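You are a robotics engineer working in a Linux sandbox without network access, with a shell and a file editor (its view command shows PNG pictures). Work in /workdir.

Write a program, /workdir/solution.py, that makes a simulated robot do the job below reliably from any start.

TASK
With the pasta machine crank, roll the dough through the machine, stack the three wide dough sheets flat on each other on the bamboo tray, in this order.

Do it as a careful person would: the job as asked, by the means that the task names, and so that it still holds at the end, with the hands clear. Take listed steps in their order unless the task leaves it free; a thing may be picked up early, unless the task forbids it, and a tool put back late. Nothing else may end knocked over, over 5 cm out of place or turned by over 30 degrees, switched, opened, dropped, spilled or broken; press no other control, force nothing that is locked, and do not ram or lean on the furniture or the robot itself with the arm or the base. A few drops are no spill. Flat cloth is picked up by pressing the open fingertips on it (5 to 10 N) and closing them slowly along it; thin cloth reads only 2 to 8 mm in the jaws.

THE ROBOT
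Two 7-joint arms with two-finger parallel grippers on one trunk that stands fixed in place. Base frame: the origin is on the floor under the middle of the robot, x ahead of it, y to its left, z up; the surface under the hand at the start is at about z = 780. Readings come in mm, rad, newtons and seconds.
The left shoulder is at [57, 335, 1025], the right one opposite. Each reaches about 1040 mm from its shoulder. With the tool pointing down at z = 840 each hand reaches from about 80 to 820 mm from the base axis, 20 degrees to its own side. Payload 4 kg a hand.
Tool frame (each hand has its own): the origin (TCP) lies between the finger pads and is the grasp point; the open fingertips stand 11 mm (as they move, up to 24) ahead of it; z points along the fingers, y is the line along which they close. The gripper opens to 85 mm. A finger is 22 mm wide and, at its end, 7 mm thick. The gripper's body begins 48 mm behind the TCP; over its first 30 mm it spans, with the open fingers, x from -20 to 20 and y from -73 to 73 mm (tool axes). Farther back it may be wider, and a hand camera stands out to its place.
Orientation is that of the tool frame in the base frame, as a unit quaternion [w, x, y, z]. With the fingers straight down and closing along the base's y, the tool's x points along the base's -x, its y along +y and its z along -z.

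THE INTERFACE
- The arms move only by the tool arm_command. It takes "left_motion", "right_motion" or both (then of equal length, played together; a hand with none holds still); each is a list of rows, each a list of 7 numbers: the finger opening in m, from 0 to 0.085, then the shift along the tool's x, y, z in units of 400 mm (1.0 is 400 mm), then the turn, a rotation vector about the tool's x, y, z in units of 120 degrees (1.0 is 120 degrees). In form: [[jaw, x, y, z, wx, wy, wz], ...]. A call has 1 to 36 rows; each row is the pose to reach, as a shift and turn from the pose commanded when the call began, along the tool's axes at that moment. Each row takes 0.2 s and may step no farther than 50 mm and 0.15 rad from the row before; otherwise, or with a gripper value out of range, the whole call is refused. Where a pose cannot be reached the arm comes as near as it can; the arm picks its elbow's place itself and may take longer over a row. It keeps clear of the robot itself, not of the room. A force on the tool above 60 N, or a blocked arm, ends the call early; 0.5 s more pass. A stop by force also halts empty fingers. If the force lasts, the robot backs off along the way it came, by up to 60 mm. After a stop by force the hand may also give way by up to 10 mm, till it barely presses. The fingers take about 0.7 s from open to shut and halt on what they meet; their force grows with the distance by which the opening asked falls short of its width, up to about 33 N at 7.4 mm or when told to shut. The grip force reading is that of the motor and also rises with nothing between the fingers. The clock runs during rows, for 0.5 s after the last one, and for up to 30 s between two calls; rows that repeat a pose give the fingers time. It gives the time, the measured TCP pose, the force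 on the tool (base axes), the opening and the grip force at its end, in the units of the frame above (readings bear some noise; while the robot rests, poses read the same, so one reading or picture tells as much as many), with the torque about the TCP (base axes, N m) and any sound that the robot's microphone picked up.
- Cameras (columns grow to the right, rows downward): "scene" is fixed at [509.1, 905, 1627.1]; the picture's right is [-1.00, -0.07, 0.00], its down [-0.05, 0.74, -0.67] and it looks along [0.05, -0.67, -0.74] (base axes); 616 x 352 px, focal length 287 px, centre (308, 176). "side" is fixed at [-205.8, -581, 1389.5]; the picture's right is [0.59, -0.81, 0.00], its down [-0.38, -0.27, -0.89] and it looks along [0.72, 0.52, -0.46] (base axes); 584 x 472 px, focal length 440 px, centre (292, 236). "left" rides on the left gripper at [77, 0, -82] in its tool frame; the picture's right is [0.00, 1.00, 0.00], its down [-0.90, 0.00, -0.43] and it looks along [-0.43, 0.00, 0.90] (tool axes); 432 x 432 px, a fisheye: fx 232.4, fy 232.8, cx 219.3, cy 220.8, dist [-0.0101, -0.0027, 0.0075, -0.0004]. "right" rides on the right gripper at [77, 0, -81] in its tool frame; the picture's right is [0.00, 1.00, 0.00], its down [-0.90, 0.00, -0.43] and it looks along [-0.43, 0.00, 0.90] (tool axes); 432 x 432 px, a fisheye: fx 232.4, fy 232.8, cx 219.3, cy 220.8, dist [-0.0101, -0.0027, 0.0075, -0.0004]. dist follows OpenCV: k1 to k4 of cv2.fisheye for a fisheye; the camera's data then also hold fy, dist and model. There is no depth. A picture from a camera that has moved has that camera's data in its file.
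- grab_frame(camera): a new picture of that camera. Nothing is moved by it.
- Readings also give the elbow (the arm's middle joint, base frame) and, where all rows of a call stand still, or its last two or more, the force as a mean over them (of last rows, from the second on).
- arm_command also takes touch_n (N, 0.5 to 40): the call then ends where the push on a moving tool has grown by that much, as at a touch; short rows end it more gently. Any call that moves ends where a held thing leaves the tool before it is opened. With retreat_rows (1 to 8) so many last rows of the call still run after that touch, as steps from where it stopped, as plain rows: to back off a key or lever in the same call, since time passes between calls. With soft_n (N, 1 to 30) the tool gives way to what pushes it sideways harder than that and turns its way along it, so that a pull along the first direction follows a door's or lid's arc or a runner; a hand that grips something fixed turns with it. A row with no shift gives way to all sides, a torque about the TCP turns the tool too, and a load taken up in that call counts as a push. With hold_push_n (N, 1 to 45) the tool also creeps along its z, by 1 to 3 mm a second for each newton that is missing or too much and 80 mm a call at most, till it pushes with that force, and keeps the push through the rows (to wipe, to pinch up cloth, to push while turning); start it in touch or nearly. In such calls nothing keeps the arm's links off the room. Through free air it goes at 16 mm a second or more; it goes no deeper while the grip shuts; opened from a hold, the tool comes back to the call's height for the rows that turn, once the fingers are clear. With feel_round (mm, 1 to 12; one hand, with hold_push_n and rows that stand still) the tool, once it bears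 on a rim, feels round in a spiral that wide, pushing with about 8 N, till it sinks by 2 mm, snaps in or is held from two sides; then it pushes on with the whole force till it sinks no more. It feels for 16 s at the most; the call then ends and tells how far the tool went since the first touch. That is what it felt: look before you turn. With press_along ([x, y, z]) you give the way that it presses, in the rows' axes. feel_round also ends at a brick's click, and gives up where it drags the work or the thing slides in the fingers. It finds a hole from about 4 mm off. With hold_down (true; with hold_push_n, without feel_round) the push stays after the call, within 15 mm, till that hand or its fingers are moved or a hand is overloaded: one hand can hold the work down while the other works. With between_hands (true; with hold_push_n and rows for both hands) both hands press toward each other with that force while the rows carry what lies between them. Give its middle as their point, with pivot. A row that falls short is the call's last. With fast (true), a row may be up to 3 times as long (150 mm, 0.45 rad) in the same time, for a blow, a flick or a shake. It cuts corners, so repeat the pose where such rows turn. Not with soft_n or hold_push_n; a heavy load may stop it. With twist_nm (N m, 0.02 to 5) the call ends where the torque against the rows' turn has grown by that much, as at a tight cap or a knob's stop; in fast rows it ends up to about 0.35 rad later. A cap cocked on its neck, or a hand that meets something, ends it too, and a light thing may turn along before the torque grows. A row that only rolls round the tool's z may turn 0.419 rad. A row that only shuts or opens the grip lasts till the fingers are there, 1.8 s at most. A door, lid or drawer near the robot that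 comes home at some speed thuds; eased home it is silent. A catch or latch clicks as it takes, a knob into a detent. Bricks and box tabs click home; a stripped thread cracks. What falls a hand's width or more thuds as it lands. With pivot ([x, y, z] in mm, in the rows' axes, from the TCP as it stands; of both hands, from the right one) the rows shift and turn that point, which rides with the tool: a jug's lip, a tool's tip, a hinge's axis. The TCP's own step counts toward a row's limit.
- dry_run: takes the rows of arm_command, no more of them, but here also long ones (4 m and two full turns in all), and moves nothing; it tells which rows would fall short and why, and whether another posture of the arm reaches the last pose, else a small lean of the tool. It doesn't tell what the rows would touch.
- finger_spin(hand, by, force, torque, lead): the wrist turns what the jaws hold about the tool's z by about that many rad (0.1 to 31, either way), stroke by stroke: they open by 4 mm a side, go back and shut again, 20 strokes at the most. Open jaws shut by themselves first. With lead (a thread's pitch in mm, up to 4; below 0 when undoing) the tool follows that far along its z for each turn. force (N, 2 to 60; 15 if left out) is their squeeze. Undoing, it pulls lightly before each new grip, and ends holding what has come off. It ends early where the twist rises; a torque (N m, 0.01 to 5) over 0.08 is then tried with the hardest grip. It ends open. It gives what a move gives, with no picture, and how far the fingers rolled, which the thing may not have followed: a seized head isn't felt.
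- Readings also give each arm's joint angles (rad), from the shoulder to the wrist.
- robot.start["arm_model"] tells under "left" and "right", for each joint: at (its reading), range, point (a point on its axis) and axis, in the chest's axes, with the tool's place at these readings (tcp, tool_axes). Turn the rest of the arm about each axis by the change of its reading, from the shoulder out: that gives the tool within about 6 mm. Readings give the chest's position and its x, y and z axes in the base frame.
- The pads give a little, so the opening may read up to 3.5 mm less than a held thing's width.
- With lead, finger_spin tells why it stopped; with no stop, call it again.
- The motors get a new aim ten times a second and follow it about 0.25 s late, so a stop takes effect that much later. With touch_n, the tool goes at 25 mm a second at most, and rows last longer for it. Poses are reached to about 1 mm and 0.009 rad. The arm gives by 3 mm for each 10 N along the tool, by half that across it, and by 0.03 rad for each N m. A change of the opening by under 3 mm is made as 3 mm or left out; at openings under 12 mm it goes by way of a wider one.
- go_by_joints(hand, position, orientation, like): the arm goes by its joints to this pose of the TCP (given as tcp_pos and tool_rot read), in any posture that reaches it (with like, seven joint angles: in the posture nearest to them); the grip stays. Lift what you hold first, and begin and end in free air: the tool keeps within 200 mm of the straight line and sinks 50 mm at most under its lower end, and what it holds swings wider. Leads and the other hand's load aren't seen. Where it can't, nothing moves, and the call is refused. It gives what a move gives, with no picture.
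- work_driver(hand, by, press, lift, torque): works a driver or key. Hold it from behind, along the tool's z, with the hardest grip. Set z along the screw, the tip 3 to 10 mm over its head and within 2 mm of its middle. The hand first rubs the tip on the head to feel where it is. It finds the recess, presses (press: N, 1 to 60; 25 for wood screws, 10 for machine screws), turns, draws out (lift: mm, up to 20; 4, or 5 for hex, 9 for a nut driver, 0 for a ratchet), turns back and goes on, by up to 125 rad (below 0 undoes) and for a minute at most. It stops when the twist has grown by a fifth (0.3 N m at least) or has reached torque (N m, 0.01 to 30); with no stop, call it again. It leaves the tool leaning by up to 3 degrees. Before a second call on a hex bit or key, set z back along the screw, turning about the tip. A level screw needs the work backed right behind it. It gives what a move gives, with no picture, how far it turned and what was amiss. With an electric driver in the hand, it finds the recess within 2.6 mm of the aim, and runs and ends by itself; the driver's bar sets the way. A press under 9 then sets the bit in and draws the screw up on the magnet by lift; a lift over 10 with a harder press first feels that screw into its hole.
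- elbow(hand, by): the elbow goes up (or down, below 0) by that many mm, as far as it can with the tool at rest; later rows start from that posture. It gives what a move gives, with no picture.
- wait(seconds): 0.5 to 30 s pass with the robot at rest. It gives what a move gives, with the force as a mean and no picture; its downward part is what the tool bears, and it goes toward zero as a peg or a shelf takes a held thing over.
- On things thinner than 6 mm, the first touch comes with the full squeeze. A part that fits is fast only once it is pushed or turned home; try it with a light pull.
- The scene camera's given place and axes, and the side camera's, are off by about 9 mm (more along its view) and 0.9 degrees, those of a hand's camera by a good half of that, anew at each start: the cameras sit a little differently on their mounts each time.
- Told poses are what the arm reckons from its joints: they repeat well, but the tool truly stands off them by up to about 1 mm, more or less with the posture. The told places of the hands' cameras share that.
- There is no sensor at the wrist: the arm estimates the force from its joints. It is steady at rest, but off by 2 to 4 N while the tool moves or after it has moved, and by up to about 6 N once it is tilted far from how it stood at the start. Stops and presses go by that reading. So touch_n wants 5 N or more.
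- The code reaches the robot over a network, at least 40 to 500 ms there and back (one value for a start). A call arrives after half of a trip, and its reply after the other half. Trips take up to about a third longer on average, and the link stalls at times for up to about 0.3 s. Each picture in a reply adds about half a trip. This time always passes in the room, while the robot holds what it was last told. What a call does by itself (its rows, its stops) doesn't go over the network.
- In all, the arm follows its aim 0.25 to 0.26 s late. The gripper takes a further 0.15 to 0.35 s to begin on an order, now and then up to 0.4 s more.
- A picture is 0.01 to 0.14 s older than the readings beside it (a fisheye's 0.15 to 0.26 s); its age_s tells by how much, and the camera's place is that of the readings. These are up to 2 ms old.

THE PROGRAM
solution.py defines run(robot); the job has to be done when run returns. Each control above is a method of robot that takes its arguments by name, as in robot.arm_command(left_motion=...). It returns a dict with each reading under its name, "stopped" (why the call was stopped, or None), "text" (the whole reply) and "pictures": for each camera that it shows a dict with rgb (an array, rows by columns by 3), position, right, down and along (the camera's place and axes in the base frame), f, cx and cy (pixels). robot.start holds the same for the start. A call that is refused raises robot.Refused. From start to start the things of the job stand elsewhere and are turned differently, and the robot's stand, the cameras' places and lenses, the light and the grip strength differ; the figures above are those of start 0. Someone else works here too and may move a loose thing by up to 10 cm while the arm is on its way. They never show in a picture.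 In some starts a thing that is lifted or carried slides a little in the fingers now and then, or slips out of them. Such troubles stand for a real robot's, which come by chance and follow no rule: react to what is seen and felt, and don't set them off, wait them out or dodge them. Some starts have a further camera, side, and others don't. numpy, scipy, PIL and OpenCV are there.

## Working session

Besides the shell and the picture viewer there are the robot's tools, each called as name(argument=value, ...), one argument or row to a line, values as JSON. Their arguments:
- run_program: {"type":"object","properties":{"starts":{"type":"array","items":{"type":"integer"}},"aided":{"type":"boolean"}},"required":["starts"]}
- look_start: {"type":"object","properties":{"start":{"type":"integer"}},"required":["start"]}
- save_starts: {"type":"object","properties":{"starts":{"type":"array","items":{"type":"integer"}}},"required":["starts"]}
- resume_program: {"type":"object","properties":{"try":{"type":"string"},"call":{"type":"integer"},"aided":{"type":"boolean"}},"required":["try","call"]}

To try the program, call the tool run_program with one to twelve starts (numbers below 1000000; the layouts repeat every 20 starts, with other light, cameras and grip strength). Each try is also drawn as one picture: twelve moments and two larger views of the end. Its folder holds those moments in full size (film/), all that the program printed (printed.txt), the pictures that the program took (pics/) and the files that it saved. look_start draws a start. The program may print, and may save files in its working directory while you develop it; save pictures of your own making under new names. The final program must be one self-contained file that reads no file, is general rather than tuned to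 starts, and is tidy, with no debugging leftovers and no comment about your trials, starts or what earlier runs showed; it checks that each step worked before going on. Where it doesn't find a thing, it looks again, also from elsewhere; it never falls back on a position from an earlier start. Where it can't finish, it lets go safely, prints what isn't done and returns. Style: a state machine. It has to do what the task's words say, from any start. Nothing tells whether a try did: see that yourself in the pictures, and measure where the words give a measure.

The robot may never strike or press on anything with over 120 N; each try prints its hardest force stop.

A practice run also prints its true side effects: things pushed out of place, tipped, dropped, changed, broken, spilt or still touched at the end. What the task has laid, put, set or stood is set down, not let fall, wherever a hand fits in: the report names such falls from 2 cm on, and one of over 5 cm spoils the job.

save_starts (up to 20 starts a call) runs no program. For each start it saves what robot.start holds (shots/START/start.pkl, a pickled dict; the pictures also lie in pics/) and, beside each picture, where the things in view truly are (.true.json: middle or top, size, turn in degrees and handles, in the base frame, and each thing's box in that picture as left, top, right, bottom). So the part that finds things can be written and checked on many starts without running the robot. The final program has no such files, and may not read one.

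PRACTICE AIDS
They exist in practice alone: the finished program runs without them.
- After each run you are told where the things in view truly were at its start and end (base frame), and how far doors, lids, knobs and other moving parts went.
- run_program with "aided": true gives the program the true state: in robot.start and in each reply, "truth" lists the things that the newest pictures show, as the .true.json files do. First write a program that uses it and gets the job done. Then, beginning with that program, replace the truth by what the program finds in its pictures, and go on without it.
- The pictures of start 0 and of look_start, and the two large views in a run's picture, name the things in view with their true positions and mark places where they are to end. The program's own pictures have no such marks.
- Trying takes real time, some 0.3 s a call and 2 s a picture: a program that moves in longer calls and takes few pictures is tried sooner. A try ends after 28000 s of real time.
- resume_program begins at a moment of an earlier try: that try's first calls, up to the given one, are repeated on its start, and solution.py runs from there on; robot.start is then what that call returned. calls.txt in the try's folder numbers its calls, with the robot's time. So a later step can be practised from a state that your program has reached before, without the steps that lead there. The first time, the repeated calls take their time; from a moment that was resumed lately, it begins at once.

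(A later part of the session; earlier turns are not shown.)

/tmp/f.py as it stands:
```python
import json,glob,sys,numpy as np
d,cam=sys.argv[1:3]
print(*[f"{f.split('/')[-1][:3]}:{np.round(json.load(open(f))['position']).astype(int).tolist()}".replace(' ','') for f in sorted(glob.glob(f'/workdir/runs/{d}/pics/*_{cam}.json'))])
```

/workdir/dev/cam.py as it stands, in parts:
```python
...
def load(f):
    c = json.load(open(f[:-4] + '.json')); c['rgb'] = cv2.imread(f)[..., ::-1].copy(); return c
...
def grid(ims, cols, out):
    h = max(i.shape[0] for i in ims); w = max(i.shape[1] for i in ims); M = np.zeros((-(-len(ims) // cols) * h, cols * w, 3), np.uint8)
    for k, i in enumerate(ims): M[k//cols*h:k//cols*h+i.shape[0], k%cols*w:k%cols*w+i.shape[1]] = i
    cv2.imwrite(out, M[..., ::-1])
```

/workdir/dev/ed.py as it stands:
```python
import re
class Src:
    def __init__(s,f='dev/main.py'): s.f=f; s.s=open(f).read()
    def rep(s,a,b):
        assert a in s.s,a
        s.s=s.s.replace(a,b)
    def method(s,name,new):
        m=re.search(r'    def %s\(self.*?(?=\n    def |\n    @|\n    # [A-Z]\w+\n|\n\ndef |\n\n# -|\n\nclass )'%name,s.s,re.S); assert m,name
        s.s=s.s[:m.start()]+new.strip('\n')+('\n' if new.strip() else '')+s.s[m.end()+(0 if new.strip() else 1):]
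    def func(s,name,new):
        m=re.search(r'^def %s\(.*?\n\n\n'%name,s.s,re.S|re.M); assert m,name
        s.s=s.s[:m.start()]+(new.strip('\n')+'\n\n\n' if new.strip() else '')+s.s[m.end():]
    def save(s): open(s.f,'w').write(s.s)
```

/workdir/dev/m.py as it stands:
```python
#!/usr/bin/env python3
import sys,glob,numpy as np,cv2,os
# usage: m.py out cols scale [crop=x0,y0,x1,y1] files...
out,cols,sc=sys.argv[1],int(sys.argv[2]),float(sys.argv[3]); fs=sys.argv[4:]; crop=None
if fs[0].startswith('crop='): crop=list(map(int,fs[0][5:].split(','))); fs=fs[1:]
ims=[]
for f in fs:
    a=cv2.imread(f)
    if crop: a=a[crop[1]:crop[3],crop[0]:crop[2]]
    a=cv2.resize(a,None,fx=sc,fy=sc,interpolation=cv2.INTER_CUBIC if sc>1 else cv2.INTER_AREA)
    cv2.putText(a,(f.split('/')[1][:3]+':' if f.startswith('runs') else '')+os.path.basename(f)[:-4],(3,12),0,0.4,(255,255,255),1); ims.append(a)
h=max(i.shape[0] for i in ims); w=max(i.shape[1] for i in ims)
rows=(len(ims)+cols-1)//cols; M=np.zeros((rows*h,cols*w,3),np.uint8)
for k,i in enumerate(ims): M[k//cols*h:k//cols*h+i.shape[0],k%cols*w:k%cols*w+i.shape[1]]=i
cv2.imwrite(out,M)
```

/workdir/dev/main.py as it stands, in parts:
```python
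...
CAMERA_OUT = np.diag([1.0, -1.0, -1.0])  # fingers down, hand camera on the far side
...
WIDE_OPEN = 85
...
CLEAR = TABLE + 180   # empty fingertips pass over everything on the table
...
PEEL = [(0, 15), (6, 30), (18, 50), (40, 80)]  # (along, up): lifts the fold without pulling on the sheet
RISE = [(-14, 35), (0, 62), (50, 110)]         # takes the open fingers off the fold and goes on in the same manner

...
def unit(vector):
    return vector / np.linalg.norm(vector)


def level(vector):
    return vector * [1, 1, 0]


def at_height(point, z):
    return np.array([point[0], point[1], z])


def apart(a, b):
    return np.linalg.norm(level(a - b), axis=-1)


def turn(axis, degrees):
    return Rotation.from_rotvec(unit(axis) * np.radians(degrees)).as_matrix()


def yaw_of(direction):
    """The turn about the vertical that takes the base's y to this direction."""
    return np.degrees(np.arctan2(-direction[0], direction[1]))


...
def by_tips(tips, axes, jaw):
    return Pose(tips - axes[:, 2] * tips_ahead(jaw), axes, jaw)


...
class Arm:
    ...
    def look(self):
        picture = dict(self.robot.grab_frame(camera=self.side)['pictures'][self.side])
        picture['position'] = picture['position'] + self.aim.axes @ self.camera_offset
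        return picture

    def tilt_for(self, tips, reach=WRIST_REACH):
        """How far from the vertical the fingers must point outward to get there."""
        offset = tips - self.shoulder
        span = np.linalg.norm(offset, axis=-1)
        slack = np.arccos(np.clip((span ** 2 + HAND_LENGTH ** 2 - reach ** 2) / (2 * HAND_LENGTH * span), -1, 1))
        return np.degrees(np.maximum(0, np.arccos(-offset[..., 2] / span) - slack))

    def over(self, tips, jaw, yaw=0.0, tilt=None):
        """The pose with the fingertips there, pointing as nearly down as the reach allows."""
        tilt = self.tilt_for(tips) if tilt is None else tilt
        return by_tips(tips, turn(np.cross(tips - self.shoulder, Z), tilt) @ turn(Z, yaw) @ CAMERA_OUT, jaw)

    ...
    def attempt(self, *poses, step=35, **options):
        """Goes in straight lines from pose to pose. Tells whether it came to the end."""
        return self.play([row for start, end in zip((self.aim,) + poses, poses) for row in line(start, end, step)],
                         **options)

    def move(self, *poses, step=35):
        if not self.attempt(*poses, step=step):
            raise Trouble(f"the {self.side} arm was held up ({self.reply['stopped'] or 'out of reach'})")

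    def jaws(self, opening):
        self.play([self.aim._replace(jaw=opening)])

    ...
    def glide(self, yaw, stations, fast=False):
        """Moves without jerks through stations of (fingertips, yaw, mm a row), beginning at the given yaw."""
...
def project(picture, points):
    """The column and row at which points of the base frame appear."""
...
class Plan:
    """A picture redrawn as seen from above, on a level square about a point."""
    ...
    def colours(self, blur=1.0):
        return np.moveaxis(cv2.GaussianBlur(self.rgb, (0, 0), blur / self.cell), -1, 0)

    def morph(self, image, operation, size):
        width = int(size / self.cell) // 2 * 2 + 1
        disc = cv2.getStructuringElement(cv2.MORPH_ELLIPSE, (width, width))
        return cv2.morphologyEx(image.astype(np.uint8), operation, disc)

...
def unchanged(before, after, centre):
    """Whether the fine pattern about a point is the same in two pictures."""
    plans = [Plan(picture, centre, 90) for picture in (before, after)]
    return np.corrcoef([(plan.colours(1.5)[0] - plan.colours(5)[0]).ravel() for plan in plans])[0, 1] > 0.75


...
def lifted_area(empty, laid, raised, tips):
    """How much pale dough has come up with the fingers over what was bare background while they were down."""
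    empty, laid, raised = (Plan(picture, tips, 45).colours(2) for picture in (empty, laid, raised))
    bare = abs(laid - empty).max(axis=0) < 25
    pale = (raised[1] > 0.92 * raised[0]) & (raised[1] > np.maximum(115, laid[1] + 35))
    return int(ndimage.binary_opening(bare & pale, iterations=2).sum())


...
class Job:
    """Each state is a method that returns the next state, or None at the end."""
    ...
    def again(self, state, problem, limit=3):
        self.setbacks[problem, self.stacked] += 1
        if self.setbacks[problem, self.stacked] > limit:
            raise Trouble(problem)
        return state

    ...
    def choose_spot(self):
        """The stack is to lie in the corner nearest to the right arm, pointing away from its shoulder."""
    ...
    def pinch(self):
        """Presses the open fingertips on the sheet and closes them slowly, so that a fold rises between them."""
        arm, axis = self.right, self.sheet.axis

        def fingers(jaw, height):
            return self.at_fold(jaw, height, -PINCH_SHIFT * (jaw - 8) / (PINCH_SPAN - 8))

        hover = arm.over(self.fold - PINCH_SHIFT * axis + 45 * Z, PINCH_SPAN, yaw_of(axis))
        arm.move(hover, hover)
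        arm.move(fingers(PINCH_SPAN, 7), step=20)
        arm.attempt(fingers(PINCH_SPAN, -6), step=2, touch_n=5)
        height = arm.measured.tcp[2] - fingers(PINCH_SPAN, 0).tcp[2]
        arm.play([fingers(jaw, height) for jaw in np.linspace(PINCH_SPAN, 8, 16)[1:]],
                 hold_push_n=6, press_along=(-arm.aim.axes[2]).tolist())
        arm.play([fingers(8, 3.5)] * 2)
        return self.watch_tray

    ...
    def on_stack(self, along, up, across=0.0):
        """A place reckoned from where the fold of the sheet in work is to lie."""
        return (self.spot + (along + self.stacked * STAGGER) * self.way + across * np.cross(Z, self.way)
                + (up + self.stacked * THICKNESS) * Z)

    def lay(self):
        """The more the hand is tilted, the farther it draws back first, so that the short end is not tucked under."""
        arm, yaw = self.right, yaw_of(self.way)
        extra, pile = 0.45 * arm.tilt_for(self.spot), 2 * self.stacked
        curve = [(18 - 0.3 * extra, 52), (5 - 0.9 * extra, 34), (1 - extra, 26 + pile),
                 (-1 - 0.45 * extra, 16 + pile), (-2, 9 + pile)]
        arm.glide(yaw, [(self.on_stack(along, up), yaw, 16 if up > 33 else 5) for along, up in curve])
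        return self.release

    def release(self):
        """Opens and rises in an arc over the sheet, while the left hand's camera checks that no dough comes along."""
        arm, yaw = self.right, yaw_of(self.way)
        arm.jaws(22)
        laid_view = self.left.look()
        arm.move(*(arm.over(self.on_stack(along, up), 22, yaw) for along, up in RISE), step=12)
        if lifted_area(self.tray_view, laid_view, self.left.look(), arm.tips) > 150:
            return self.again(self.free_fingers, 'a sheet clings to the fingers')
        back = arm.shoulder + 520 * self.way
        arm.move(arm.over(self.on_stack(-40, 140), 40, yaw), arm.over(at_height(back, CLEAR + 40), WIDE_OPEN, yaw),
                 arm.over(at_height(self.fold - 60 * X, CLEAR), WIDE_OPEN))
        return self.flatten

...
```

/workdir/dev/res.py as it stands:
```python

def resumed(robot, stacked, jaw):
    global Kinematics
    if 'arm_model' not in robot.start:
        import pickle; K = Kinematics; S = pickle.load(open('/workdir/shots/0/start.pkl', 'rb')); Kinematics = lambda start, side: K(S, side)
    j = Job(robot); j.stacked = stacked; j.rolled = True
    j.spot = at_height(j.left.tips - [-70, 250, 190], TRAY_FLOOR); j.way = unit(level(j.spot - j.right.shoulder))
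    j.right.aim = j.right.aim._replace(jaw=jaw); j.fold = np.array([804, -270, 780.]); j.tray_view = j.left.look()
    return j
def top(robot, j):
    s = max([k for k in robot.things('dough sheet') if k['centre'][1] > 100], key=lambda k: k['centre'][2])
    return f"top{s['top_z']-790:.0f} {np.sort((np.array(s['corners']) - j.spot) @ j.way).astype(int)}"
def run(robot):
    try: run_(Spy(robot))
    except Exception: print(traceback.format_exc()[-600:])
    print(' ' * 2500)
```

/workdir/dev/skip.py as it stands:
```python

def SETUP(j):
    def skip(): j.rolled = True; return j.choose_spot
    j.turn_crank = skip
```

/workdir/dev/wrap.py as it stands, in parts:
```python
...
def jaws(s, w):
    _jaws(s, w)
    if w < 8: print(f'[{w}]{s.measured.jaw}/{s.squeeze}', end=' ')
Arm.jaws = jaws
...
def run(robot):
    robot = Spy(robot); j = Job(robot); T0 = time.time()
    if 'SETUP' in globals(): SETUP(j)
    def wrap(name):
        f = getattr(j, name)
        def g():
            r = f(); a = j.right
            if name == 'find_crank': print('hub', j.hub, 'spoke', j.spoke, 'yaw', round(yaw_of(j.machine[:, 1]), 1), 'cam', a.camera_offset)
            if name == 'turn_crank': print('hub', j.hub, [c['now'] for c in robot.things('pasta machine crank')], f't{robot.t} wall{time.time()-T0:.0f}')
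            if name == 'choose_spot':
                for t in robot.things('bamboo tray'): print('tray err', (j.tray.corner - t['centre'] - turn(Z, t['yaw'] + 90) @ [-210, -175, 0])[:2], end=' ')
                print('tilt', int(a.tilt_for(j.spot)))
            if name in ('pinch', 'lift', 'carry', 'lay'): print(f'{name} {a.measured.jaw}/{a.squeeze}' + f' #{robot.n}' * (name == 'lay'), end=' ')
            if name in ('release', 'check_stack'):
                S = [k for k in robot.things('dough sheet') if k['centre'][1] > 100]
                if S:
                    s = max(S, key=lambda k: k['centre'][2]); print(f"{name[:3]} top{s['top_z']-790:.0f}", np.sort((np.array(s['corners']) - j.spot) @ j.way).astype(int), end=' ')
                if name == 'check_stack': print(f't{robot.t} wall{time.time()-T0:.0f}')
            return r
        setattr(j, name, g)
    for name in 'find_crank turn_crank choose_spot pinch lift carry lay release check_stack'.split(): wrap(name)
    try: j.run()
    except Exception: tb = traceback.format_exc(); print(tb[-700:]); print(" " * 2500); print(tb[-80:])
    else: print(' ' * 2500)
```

resume_program(
  try="032_start83",
  call=149,
  aided=true,
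)

```text
start 83: the program ran to its end; ended at 376 s after 18 calls; force stops 0; side effects: dough sheet is still touched; picture: runs/034_start83/film.png
truly, at the start (base frame, mm): pasta machine crank middle [503.0, -445.0, 871.0], turned to -0.0 degrees (shut 0.0, open 360.0); flattened dough piece middle [532.0, -497.0, 901.0]; dough sheet middle [804.0, -226.0, 782.0]; dough sheet middle [740.0, -236.0, 782.0]; dough sheet middle [676.0, -235.0, 782.0]; bamboo tray middle [727.0, 509.0, 796.0], turned -92.0 degrees; dough lump middle [616.0, 124.0, 827.0]; floury dough bowl middle [608.0, 108.0, 827.0], turned -90.0 degrees; purple spatula middle [522.0, -246.0, 784.0], turned -151.0 degrees; plain roller middle [566.0, -498.0, 880.0], turned to -0.0 degrees (shut 0.0, open 360.0); thickness dial middle [668.0, -486.0, 880.0], turned to 45.0 degrees (shut 0.0, open 270.0)
truly, at the end (base frame, mm): flattened dough piece middle [541.0, -412.0, 789.0]; dough sheet middle [578.0, 450.0, 822.0]; dough sheet middle [589.0, 450.0, 795.0]; dough sheet middle [582.0, 445.0, 792.0]; bamboo tray middle [727.0, 509.0, 796.0], turned -92.0 degrees; dough lump middle [616.0, 124.0, 827.0]; floury dough bowl middle [608.0, 108.0, 827.0], turned -90.0 degrees; rested dough strip middle [847.0, 440.0, 791.0], its own corners [[759.0, 458.0, 790.0], [759.0, 427.0, 791.0], [936.0, 423.0, 791.0], [936.0, 454.0, 791.0]], 100% lying open; rested dough strip middle [860.0, 478.0, 791.0], its own corners [[781.0, 496.0, 790.0], [780.0, 469.0, 791.0], [938.0, 460.0, 791.0], [939.0, 487.0, 791.0]], 100% lying open; rested dough strip middle [861.0, 402.0, 791.0], its own corners [[787.0, 418.0, 790.0], [786.0, 392.0, 790.0], [935.0, 386.0, 790.0], [935.0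, 412.0, 790.0]], 100% lying open; rested dough strip middle [849.0, 364.0, 791.0], its own corners [[767.0, 385.0, 791.0], [765.0, 356.0, 791.0], [930.0, 344.0, 790.0], [932.0, 373.0, 791.0]], 100% lying open; rolling pin middle [710.0, 785.0, 808.0], turned 0.0 degrees; dough ball middle [797.0, 155.0, 797.0]; dough ball middle [853.0, 161.0, 796.0]; dough ball middle [811.0, 107.0, 797.0]; dough ball middle [859.0, 104.0, 795.0]
truly, parts that move: pasta machine crank turns from 0 (shut) to 360 (open) degrees: -0 at the start, -0 to 720.2 on the way, 720.2 at the end; plain roller turns from 0 (shut) to 360 (open) degrees: -0 at the start, -0 to -0 on the way, -0 at the end; thickness dial turns from 0 (shut) to 270 (open) degrees: 45 at the start, 45 to 45 on the way, 45 at the end
```

```bash
cd /workdir; tr -s ' ' < runs/034*/printed.txt; python3 dev/m.py /tmp/a.png 4 1.1 crop=70,100,370,360 $(ls runs/034*/pics/*.png | tail -7)
```

```text
top35 [ 8 24 140 161]
True [ 0.9 -0. 0.7]
False [1.9 0.6 4.6] [1.0, 0.5, 2.3]
top36 [ 8 24 140 161]
top55 [ -3 18 145 161] [-0.9, -1.7, -0.6]
top79 [-24 1 145 161] [-1.9, -1.4, -1.2]
top103 [-48 -47 145 161] [-0.3, -0.8, 0.7]
stack[231 73] top102 [-47 -44 145 161]
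 
```

View /tmp/a.png

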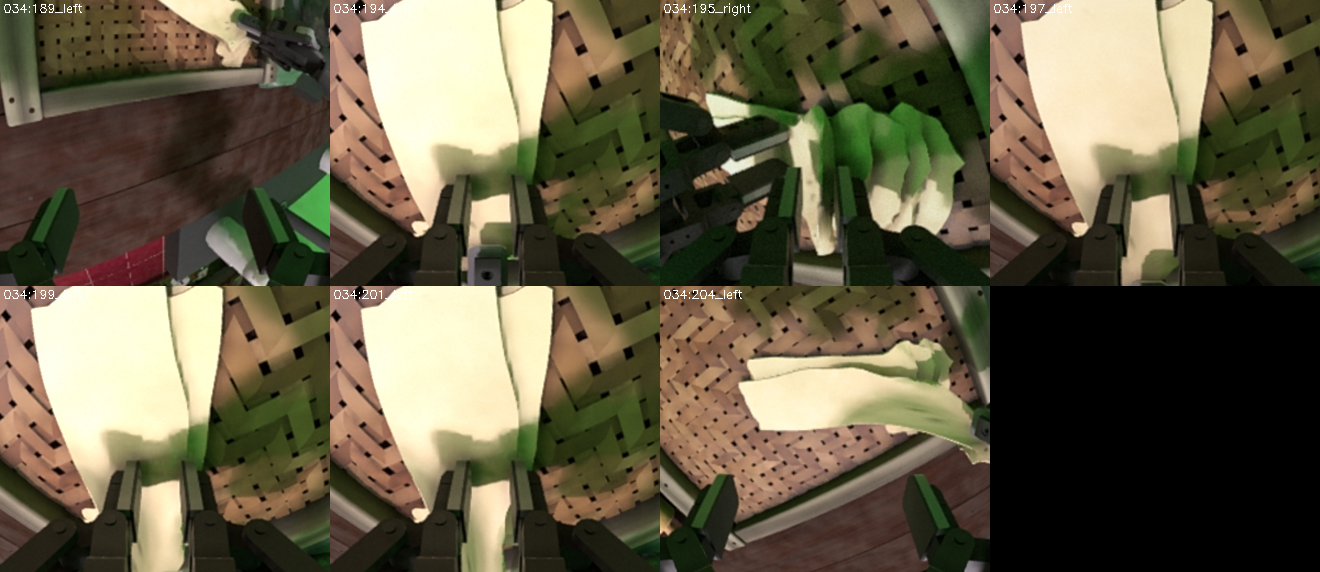

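```bash
cd /workdir; cat > dev/e22.py <<'E'
def run_(robot):
    j = resumed(robot, 2, 3.0); arm, yaw, L = j.right, yaw_of(j.way), j.left; T0 = time.time()
    extra, pile = 0.45 * arm.tilt_for(j.spot), 2 * j.stacked + 2
    curve = [(18 - 0.3 * extra, 54), (5 - 0.9 * extra, 40), (1 - extra, 24 + pile), (-1 - 0.45 * extra, 15 + pile), (-2, 9 + pile)]
    arm.glide(yaw, [(j.on_stack(along, up), yaw, 16 if up > 38 else 5) for along, up in curve])
    arm.jaws(14); arm.move(arm.over(j.on_stack(-2, 15), 14, yaw, 34)); print(top(robot, j), time.time() - T0)
    axes = turn(np.cross(-j.way, Z), 28) @ turn(Z, yaw + 90) @ CAMERA_OUT
    P = lambda back: by_tips(j.on_stack(-8, 10) - back * axes[:, 2], axes, 29)
    L.move(P(130), P(55)); print(L.attempt(P(25), step=8), L.tips - j.on_stack(-8, 10) + 25 * axes[:, 2], L.reply['text'][:150]); L.look()
    print(L.attempt(P(-8), step=3, touch_n=5), (L.tips - j.on_stack(-8, 10)) @ axes[:, 2], L.reply['left_wrist_force']); L.look(); arm.look(); print(top(robot, j), time.time() - T0)
    arm.move(arm.aim._replace(tcp=arm.aim.tcp - 42 * arm.aim.axes[:, 2]), step=45); L.look(); arm.look(); print(top(robot, j), arm.reply['right_wrist_force'])
    L.move(P(60), step=12); L.look(); arm.look(); print(top(robot, j), time.time() - T0)
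E
cat dev/main.py dev/wrap.py dev/res.py dev/e22.py > solution.py
```

```text
(no output)
```

resume_program(
  try="032_start83",
  call=149,
  aided=true,
)

```text
start 83: the program ran to its end; ended at 372 s after 16 calls; force stops 0; side effects: none; picture: runs/035_start83/film.png
truly, at the start (base frame, mm): pasta machine crank middle [503.0, -445.0, 871.0], turned to -0.0 degrees (shut 0.0, open 360.0); flattened dough piece middle [532.0, -497.0, 901.0]; dough sheet middle [804.0, -226.0, 782.0]; dough sheet middle [740.0, -236.0, 782.0]; dough sheet middle [676.0, -235.0, 782.0]; bamboo tray middle [727.0, 509.0, 796.0], turned -92.0 degrees; dough lump middle [616.0, 124.0, 827.0]; floury dough bowl middle [608.0, 108.0, 827.0], turned -90.0 degrees; purple spatula middle [522.0, -246.0, 784.0], turned -151.0 degrees; plain roller middle [566.0, -498.0, 880.0], turned to -0.0 degrees (shut 0.0, open 360.0); thickness dial middle [668.0, -486.0, 880.0], turned to 45.0 degrees (shut 0.0, open 270.0)
truly, at the end (base frame, mm): pasta machine crank middle [503.0, -445.0, 871.0], turned to 720.2 degrees (shut 0.0, open 360.0); flattened dough piece middle [541.0, -412.0, 789.0]; dough sheet middle [588.0, 463.0, 800.0]; dough sheet middle [588.0, 449.0, 795.0]; dough sheet middle [582.0, 445.0, 792.0]; bamboo tray middle [727.0, 509.0, 796.0], turned -92.0 degrees; rested dough strip middle [847.0, 440.0, 791.0], its own corners [[759.0, 458.0, 790.0], [759.0, 427.0, 791.0], [936.0, 423.0, 791.0], [936.0, 454.0, 791.0]], 100% lying open; rested dough strip middle [860.0, 478.0, 791.0], its own corners [[781.0, 496.0, 790.0], [780.0, 469.0, 791.0], [938.0, 460.0, 791.0], [939.0, 487.0, 791.0]], 100% lying open; dough lump middle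 [616.0, 124.0, 827.0]; rested dough strip middle [849.0, 364.0, 791.0], its own corners [[767.0, 385.0, 791.0], [765.0, 356.0, 791.0], [930.0, 344.0, 790.0], [932.0, 373.0, 791.0]], 100% lying open; rested dough strip middle [861.0, 402.0, 791.0], its own corners [[787.0, 418.0, 790.0], [786.0, 392.0, 790.0], [935.0, 386.0, 790.0], [935.0, 412.0, 790.0]], 100% lying open; floury dough bowl middle [608.0, 108.0, 827.0], turned -90.0 degrees; dough ball middle [797.0, 155.0, 797.0]; rolling pin middle [710.0, 785.0, 808.0], turned 0.0 degrees; dough ball middle [853.0, 161.0, 796.0]; dough ball middle [811.0, 107.0, 797.0]
truly, parts that move: pasta machine crank turns from 0 (shut) to 360 (open) degrees: -0 at the start, -0 to 720.2 on the way, 720.2 at the end; plain roller turns from 0 (shut) to 360 (open) degrees: -0 at the start, -0 to -0 on the way, -0 at the end; thickness dial turns from 0 (shut) to 270 (open) degrees: 45 at the start, 45 to 45 on the way, 45 at the end
```

```bash
cd /workdir; tr -s ' ' < runs/035*/printed.txt; python3 dev/m.py /tmp/a.png 4 1.5 crop=110,170,330,360 $(ls runs/035*/pics/*.png | tail -7)
```

```text
top34 [ 8 24 140 160] 78.41499853134155
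True [ 1.4 -0.3 0.4] time: 361.9
left_tcp_pos: [589.6, 440.0, 848.5]
left_tool_rot: [0.112, 0.858, 0.454, -0.214]
left_wrist_force: [0.5, 1.9, 0.1]
left_moment: [-0.14, 0.
False -4.057102115481597 [0.7, 2.0, 1.2]
top27 [ 3 23 140 160] 208.81058526039124
top29 [ -6 20 145 160] [-2.2, -1.7, 1.5]
top30 [ -7 12 145 160] 286.88259720802307
 
```

View /tmp/a.png

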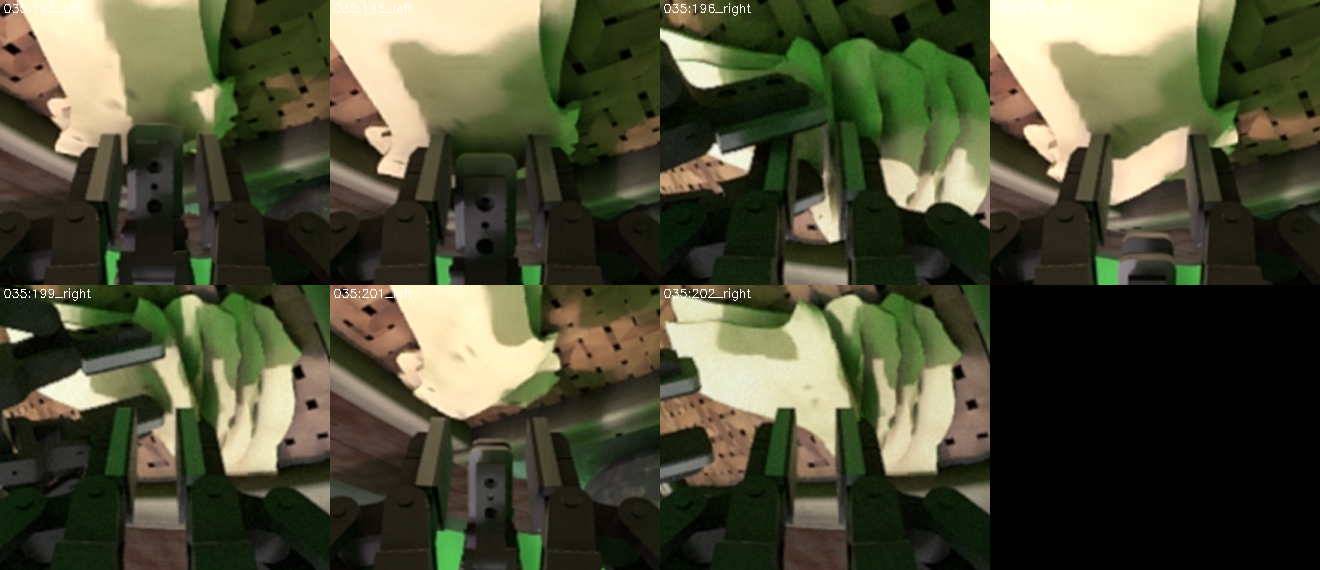

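```bash
cd /workdir; ls runs/033*/pics | tail -8; cat > /tmp/t13.py <<'E'
import sys,glob,json; sys.path.insert(0,'dev')
from main import *; from cam import load,grid
def L(f):
    p=load(f); return {k:(np.array(v) if isinstance(v,list) else v) for k,v in p.items()}
e=L('runs/032_start83/pics/176_left.png'); F=sorted(glob.glob('runs/033*/pics/*_left.png'))[-2:]; laid,raised=map(L,F)
ax=turn(X,-32)@CAMERA_OUT; tips=e['position']-ax@[77,0,-82]+ax[:,2]*11; spot=at_height(tips-[-70,250,190],790); way=unit(level(spot-[60,-330,0]))
t=spot+(26-14)*way+50*Z
print(spot,lifted_area(e,laid,raised,t))
grid([cv2.resize(Plan(p,t,70).rgb.astype(np.uint8),None,fx=2,fy=2) for p in (e,laid,raised)],3,'/tmp/a.png')
E
python3 /tmp/t13.py
```

```text
185_left.json
185_left.png
189_left.json
189_left.png
191_left.json
191_left.png
[565.         406.41750843 790.        ] 40
```

View /tmp/a.png

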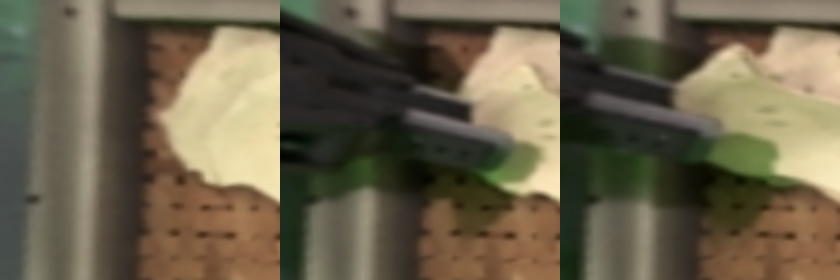

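```bash
cd /workdir && python3 - <<'E'
import sys; sys.path.insert(0,'dev')
from ed import Src
s=Src()
s.rep("RISE = [(-14, 35), (0, 62), (50, 110)]         #","RISE = [(-7, 33), (8, 55), (35, 87)]           #")
s.rep("pale = (raised[1] > 0.92 * raised[0])","pale = (raised[1] > 0.88 * raised[0])")
s.method('watch_tray','''
    def watch_from_aside(self):
        pose = by_tips(self.spot + [-70, 250, 190], turn(X, -32) @ CAMERA_OUT, WIDE_OPEN)
        self.left.move(pose, pose)

    def watch_tray(self):
        """Makes sure that nobody has moved the tray. Then the left hand stands aside and watches the stack."""
        if not unchanged(self.tray_view, self.left.look(), self.on_stack(70, 0)):
            self.choose_spot()
        self.watch_from_aside()
        self.tray_view = self.left.look()
        return self.grip
''')
s.rep("""        arm.glide(yaw, [(self.on_stack(along, up), yaw, 16 if up > 33 else 5) for along, up in curve])
        return self.release""","""        arm.glide(yaw, [(self.on_stack(along, up), yaw, speed) for along, up, speed in curve])
        arm.jaws(20)
        return self.withdraw""")
s.rep("""        extra, pile = 0.45 * arm.tilt_for(self.spot), 2 * self.stacked
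        curve = [(18 - 0.3 * extra, 52), (5 - 0.9 * extra, 34), (1 - extra, 26 + pile),
                 (-1 - 0.45 * extra, 16 + pile), (-2, 9 + pile)]""","""        extra = 0.45 * arm.tilt_for(self.spot)
        room = 2 * self.stacked + 0.25 * extra
        curve = [(18 - 0.3 * extra, 52, 16), (5 - 0.9 * extra, 33 + room / 2, 16), (1 - extra, 25 + room, 5),
                 (-1 - 0.45 * extra, 16 + room, 5), (-2, 9 + room, 5)]""")
s.method('release','''
    def withdraw(self):
        """Rises in an arc over the sheet, while the left hand's camera checks that no dough comes along."""
        arm, yaw = self.right, yaw_of(self.way)
        laid_view = self.left.look()
        arm.move(*(arm.over(self.on_stack(along, up), 20, yaw) for along, up in RISE), step=12)
        if lifted_area(self.tray_view, laid_view, self.left.look(), arm.tips) > 100:
            return self.again(self.strip_fingers, 'a sheet clings to the fingers')
        back = arm.shoulder + 520 * self.way
        arm.move(arm.over(self.on_stack(-40, 140), 40, yaw), arm.over(at_height(back, CLEAR + 40), WIDE_OPEN, yaw),
                 arm.over(at_height(self.fold - 60 * X, CLEAR), WIDE_OPEN))
        return self.flatten
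''')
s.method('free_fingers','''
    def strip_fingers(self):
        """Sets the dough down again. The left fingers hold it on both sides of the right ones, which pull out."""
        left, right, yaw = self.left, self.right, yaw_of(self.way)
        right.move(*(right.over(self.on_stack(along, up), 14, yaw) for along, up in RISE[::-1]),
                   right.over(self.on_stack(-9, 11 + 2 * self.stacked), 14, yaw, 34), step=12)
        axes = turn(np.cross(Z, self.way), 28) @ turn(Z, yaw + 90) @ CAMERA_OUT
        far, near, close, down = (by_tips(self.on_stack(-15, 8 + self.stacked) - back * axes[:, 2], axes, 29)
                                  for back in (130, 55, 25, 0))
        left.move(far, near)
        left.move(close, step=8)
        left.attempt(down, step=3, touch_n=5)
        right.move(right.aim._replace(tcp=right.aim.tcp - 44 * right.aim.axes[:, 2]), step=45)
        left.move(near, far, step=15)
        self.watch_from_aside()
        return self.withdraw
''')
s.save()
E
python3 /tmp/f.py 032_start65 left;  python3 dev/m.py /tmp/a.png 3 1.5 crop=110,40,400,260 runs/032_start65/pics/{180,212}_right.png $(ls runs/032_start65/pics/*_left.png | tail -2 | head -1)
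```

```text
000:[298,25,1124] 097:[584,299,1121] 110:[583,299,1122] 112:[563,542,1056] 122:[563,542,1056] 124:[563,542,1056] 131:[641,247,1011] 142:[640,247,1011] 145:[562,542,1057] 154:[562,542,1057] 156:[562,542,1057] 163:[649,256,1015] 187:[649,256,1014] 189:[562,540,1058] 216:[562,540,1058] 219:[562,541,1058] 239:[562,541,1058] 241:[562,541,1058] 248:[657,266,1016]
```

View /tmp/a.png

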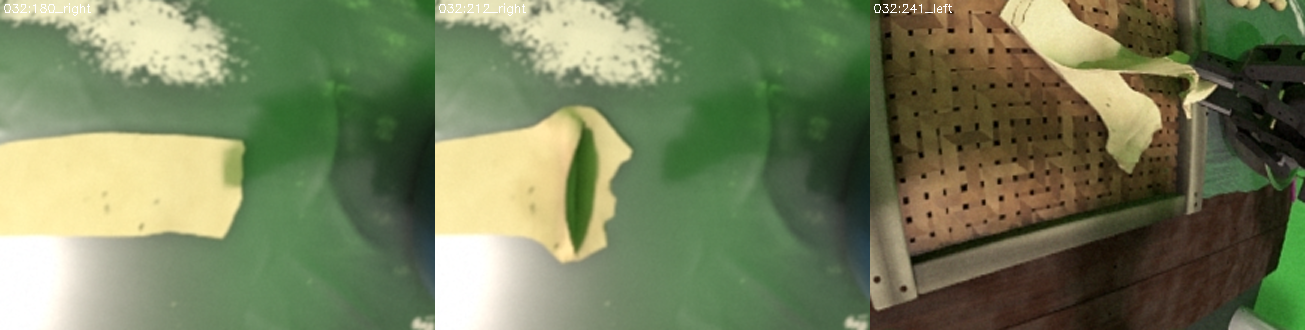

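```bash
cd /workdir && python3 - <<'E'
import sys; sys.path.insert(0,'dev')
from ed import Src
s=Src()
s.rep("pale = (raised[1] > 0.88 * raised[0]) & (raised[1] > np.maximum(115, laid[1] + 35))","pale = (raised[1] > raised[2] + 12) & (raised[1] > np.maximum(110, laid[1] + 30))")
s.save()
E
cat > /tmp/t13.py <<'E'
import sys,glob,json; sys.path.insert(0,'dev')
from main import *; from cam import load,grid
def L(f):
    p=load(f); return {k:(np.array(v) if isinstance(v,list) else v) for k,v in p.items()}
ax=turn(X,-32)@CAMERA_OUT
for d in sorted(glob.glob('runs/032*')):
    P=[L(f) for f in sorted(glob.glob(d+'/pics/*_left.png'))]; G=[];cur=[]
    for p in P:
        if abs(p['position'][2]-1057)<8: cur.append(p)
        elif cur: G.append(cur); cur=[]
    o=[]
    for k,g in enumerate(G):
        if len(g)<3: continue
        e=g[0]; tips=e['position']-ax@[77,0,-82]+ax[:,2]*11; spot=at_height(tips-[-70,250,190],790); way=unit(level(spot-[60,-330,0]))
        o.append([lifted_area(e,g[i],g[i+1],spot+(50+13*k)*way+(110+2.5*k)*Z) for i in range(1,len(g)-1,2)])
    print(d,o)
E
python3 /tmp/t13.py
```

```text
runs/032_start61 [[0], [0], [0]]
runs/032_start62 [[0], [0], [34]]
runs/032_start65 [[0], [0], [0, 0]]
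runs/032_start68 [[0], [0], [0]]
runs/032_start70 [[0], [0], [0]]
runs/032_start83 [[0], [0], [709, 806, 662, 0]]
runs/032_start89 [[0], [0], [0]]
runs/032_start95 [[0], [0]]
```

```bash
cd /workdir && cat > /tmp/t14.py <<'E'
exec(open('/tmp/t13.py').read().split('for d in')[0])
P=[L(f'runs/032_start65/pics/{n}_left.png') for n in (219,239,241)]; e=P[0]
tips=e['position']-ax@[77,0,-82]+ax[:,2]*11; spot=at_height(tips-[-70,250,190],790); way=unit(level(spot-[60,-330,0])); t=spot+76*way+115*Z
ims=[]
for p in P:
    im=p['rgb'].copy(); u=project(p,t).astype(int); cv2.circle(im,tuple(u.tolist()),3,(255,0,0),1); ims.append(cv2.resize(im[0:220,160:400],None,fx=1.6,fy=1.6))
grid(ims,3,'/tmp/a.png'); print([p.get('age_s') for p in P])
E
python3 /tmp/t14.py; sed -n 197,207p runs/032_start65/calls.txt | tr '\n' ';'; ls runs/032_start65/pics | tail -8
```

```text
[0.253, 0.244, 0.233]
197 384.5 s arm_command;198 387.5 s arm_command;199 394.3 s arm_command;200 397.7 s arm_command;201 398.9 s arm_command;202 399.0 s grab_frame;203 402.8 s arm_command;204 402.9 s grab_frame;205 409.8 s arm_command;206 412.6 s arm_command;207 416.2 s arm_command;219_left.json
219_left.png
239_left.json
239_left.png
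241_left.json
241_left.png
248_left.json
248_left.png
```

View /tmp/a.png

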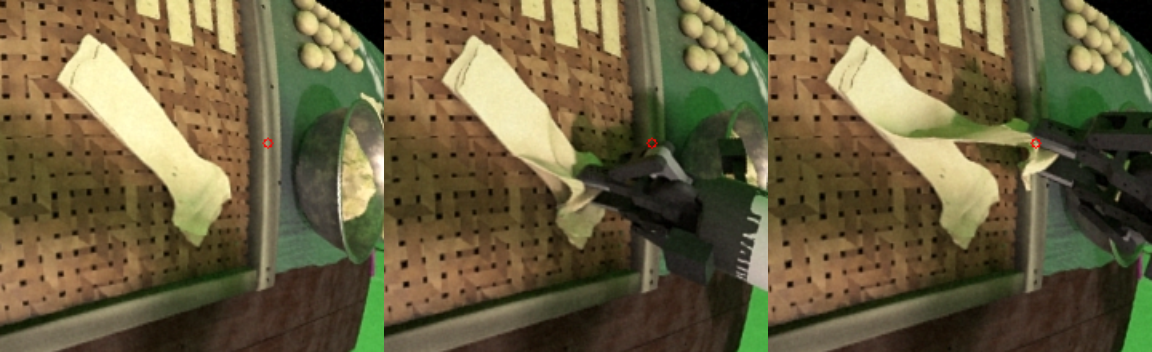

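```bash
cd /workdir && python3 - <<'E'
import sys; sys.path.insert(0,'dev')
from ed import Src
s=Src()
s.func('lifted_area','''
def lifted_area(before, after, tips):
    """How much dough shows around the raised fingertips where there was only the tray before."""
    old, new = (Plan(picture, tips, 30) for picture in (before, after))
    _, green, blue = new.colours(1.5)
    pale = (green > blue + 12) & (green > np.maximum(110, old.colours(1.5)[1] + 25))
    return int(new.morph(pale & (apart(new.points, tips) < 30), cv2.MORPH_OPEN, 5).sum())
''')
s.method('watch_from_aside','''
    def watch_from_aside(self):
        axes = turn(self.way, -20) @ turn(Z, yaw_of(self.way) + 90) @ CAMERA_OUT
        pose = by_tips(self.on_stack(-20, 150, 210), axes, WIDE_OPEN)
        self.left.move(pose, pose)
''')
s.rep("""        laid_view = self.left.look()
""","")
s.rep("lifted_area(self.tray_view, laid_view, self.left.look(), arm.tips) > 100","lifted_area(self.tray_view, self.left.look(), arm.tips) > 100")
s.save()
E
sed -i "s/print(f'\[{w}\]/print(f'[{w:.1f}]/; s/'release'/'withdraw'/; s/lay release check_stack/lay withdraw check_stack/" dev/wrap.py
cat > dev/hard.py <<'E'

def _hard(self):
    self.right.jaws(12); self.right.jaws(0); return self.lift
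Job.grip = _hard
E
cat dev/main.py dev/wrap.py dev/skip.py dev/hard.py > solution.py; python3 -c "import solution"
```

```text
(no output)
```

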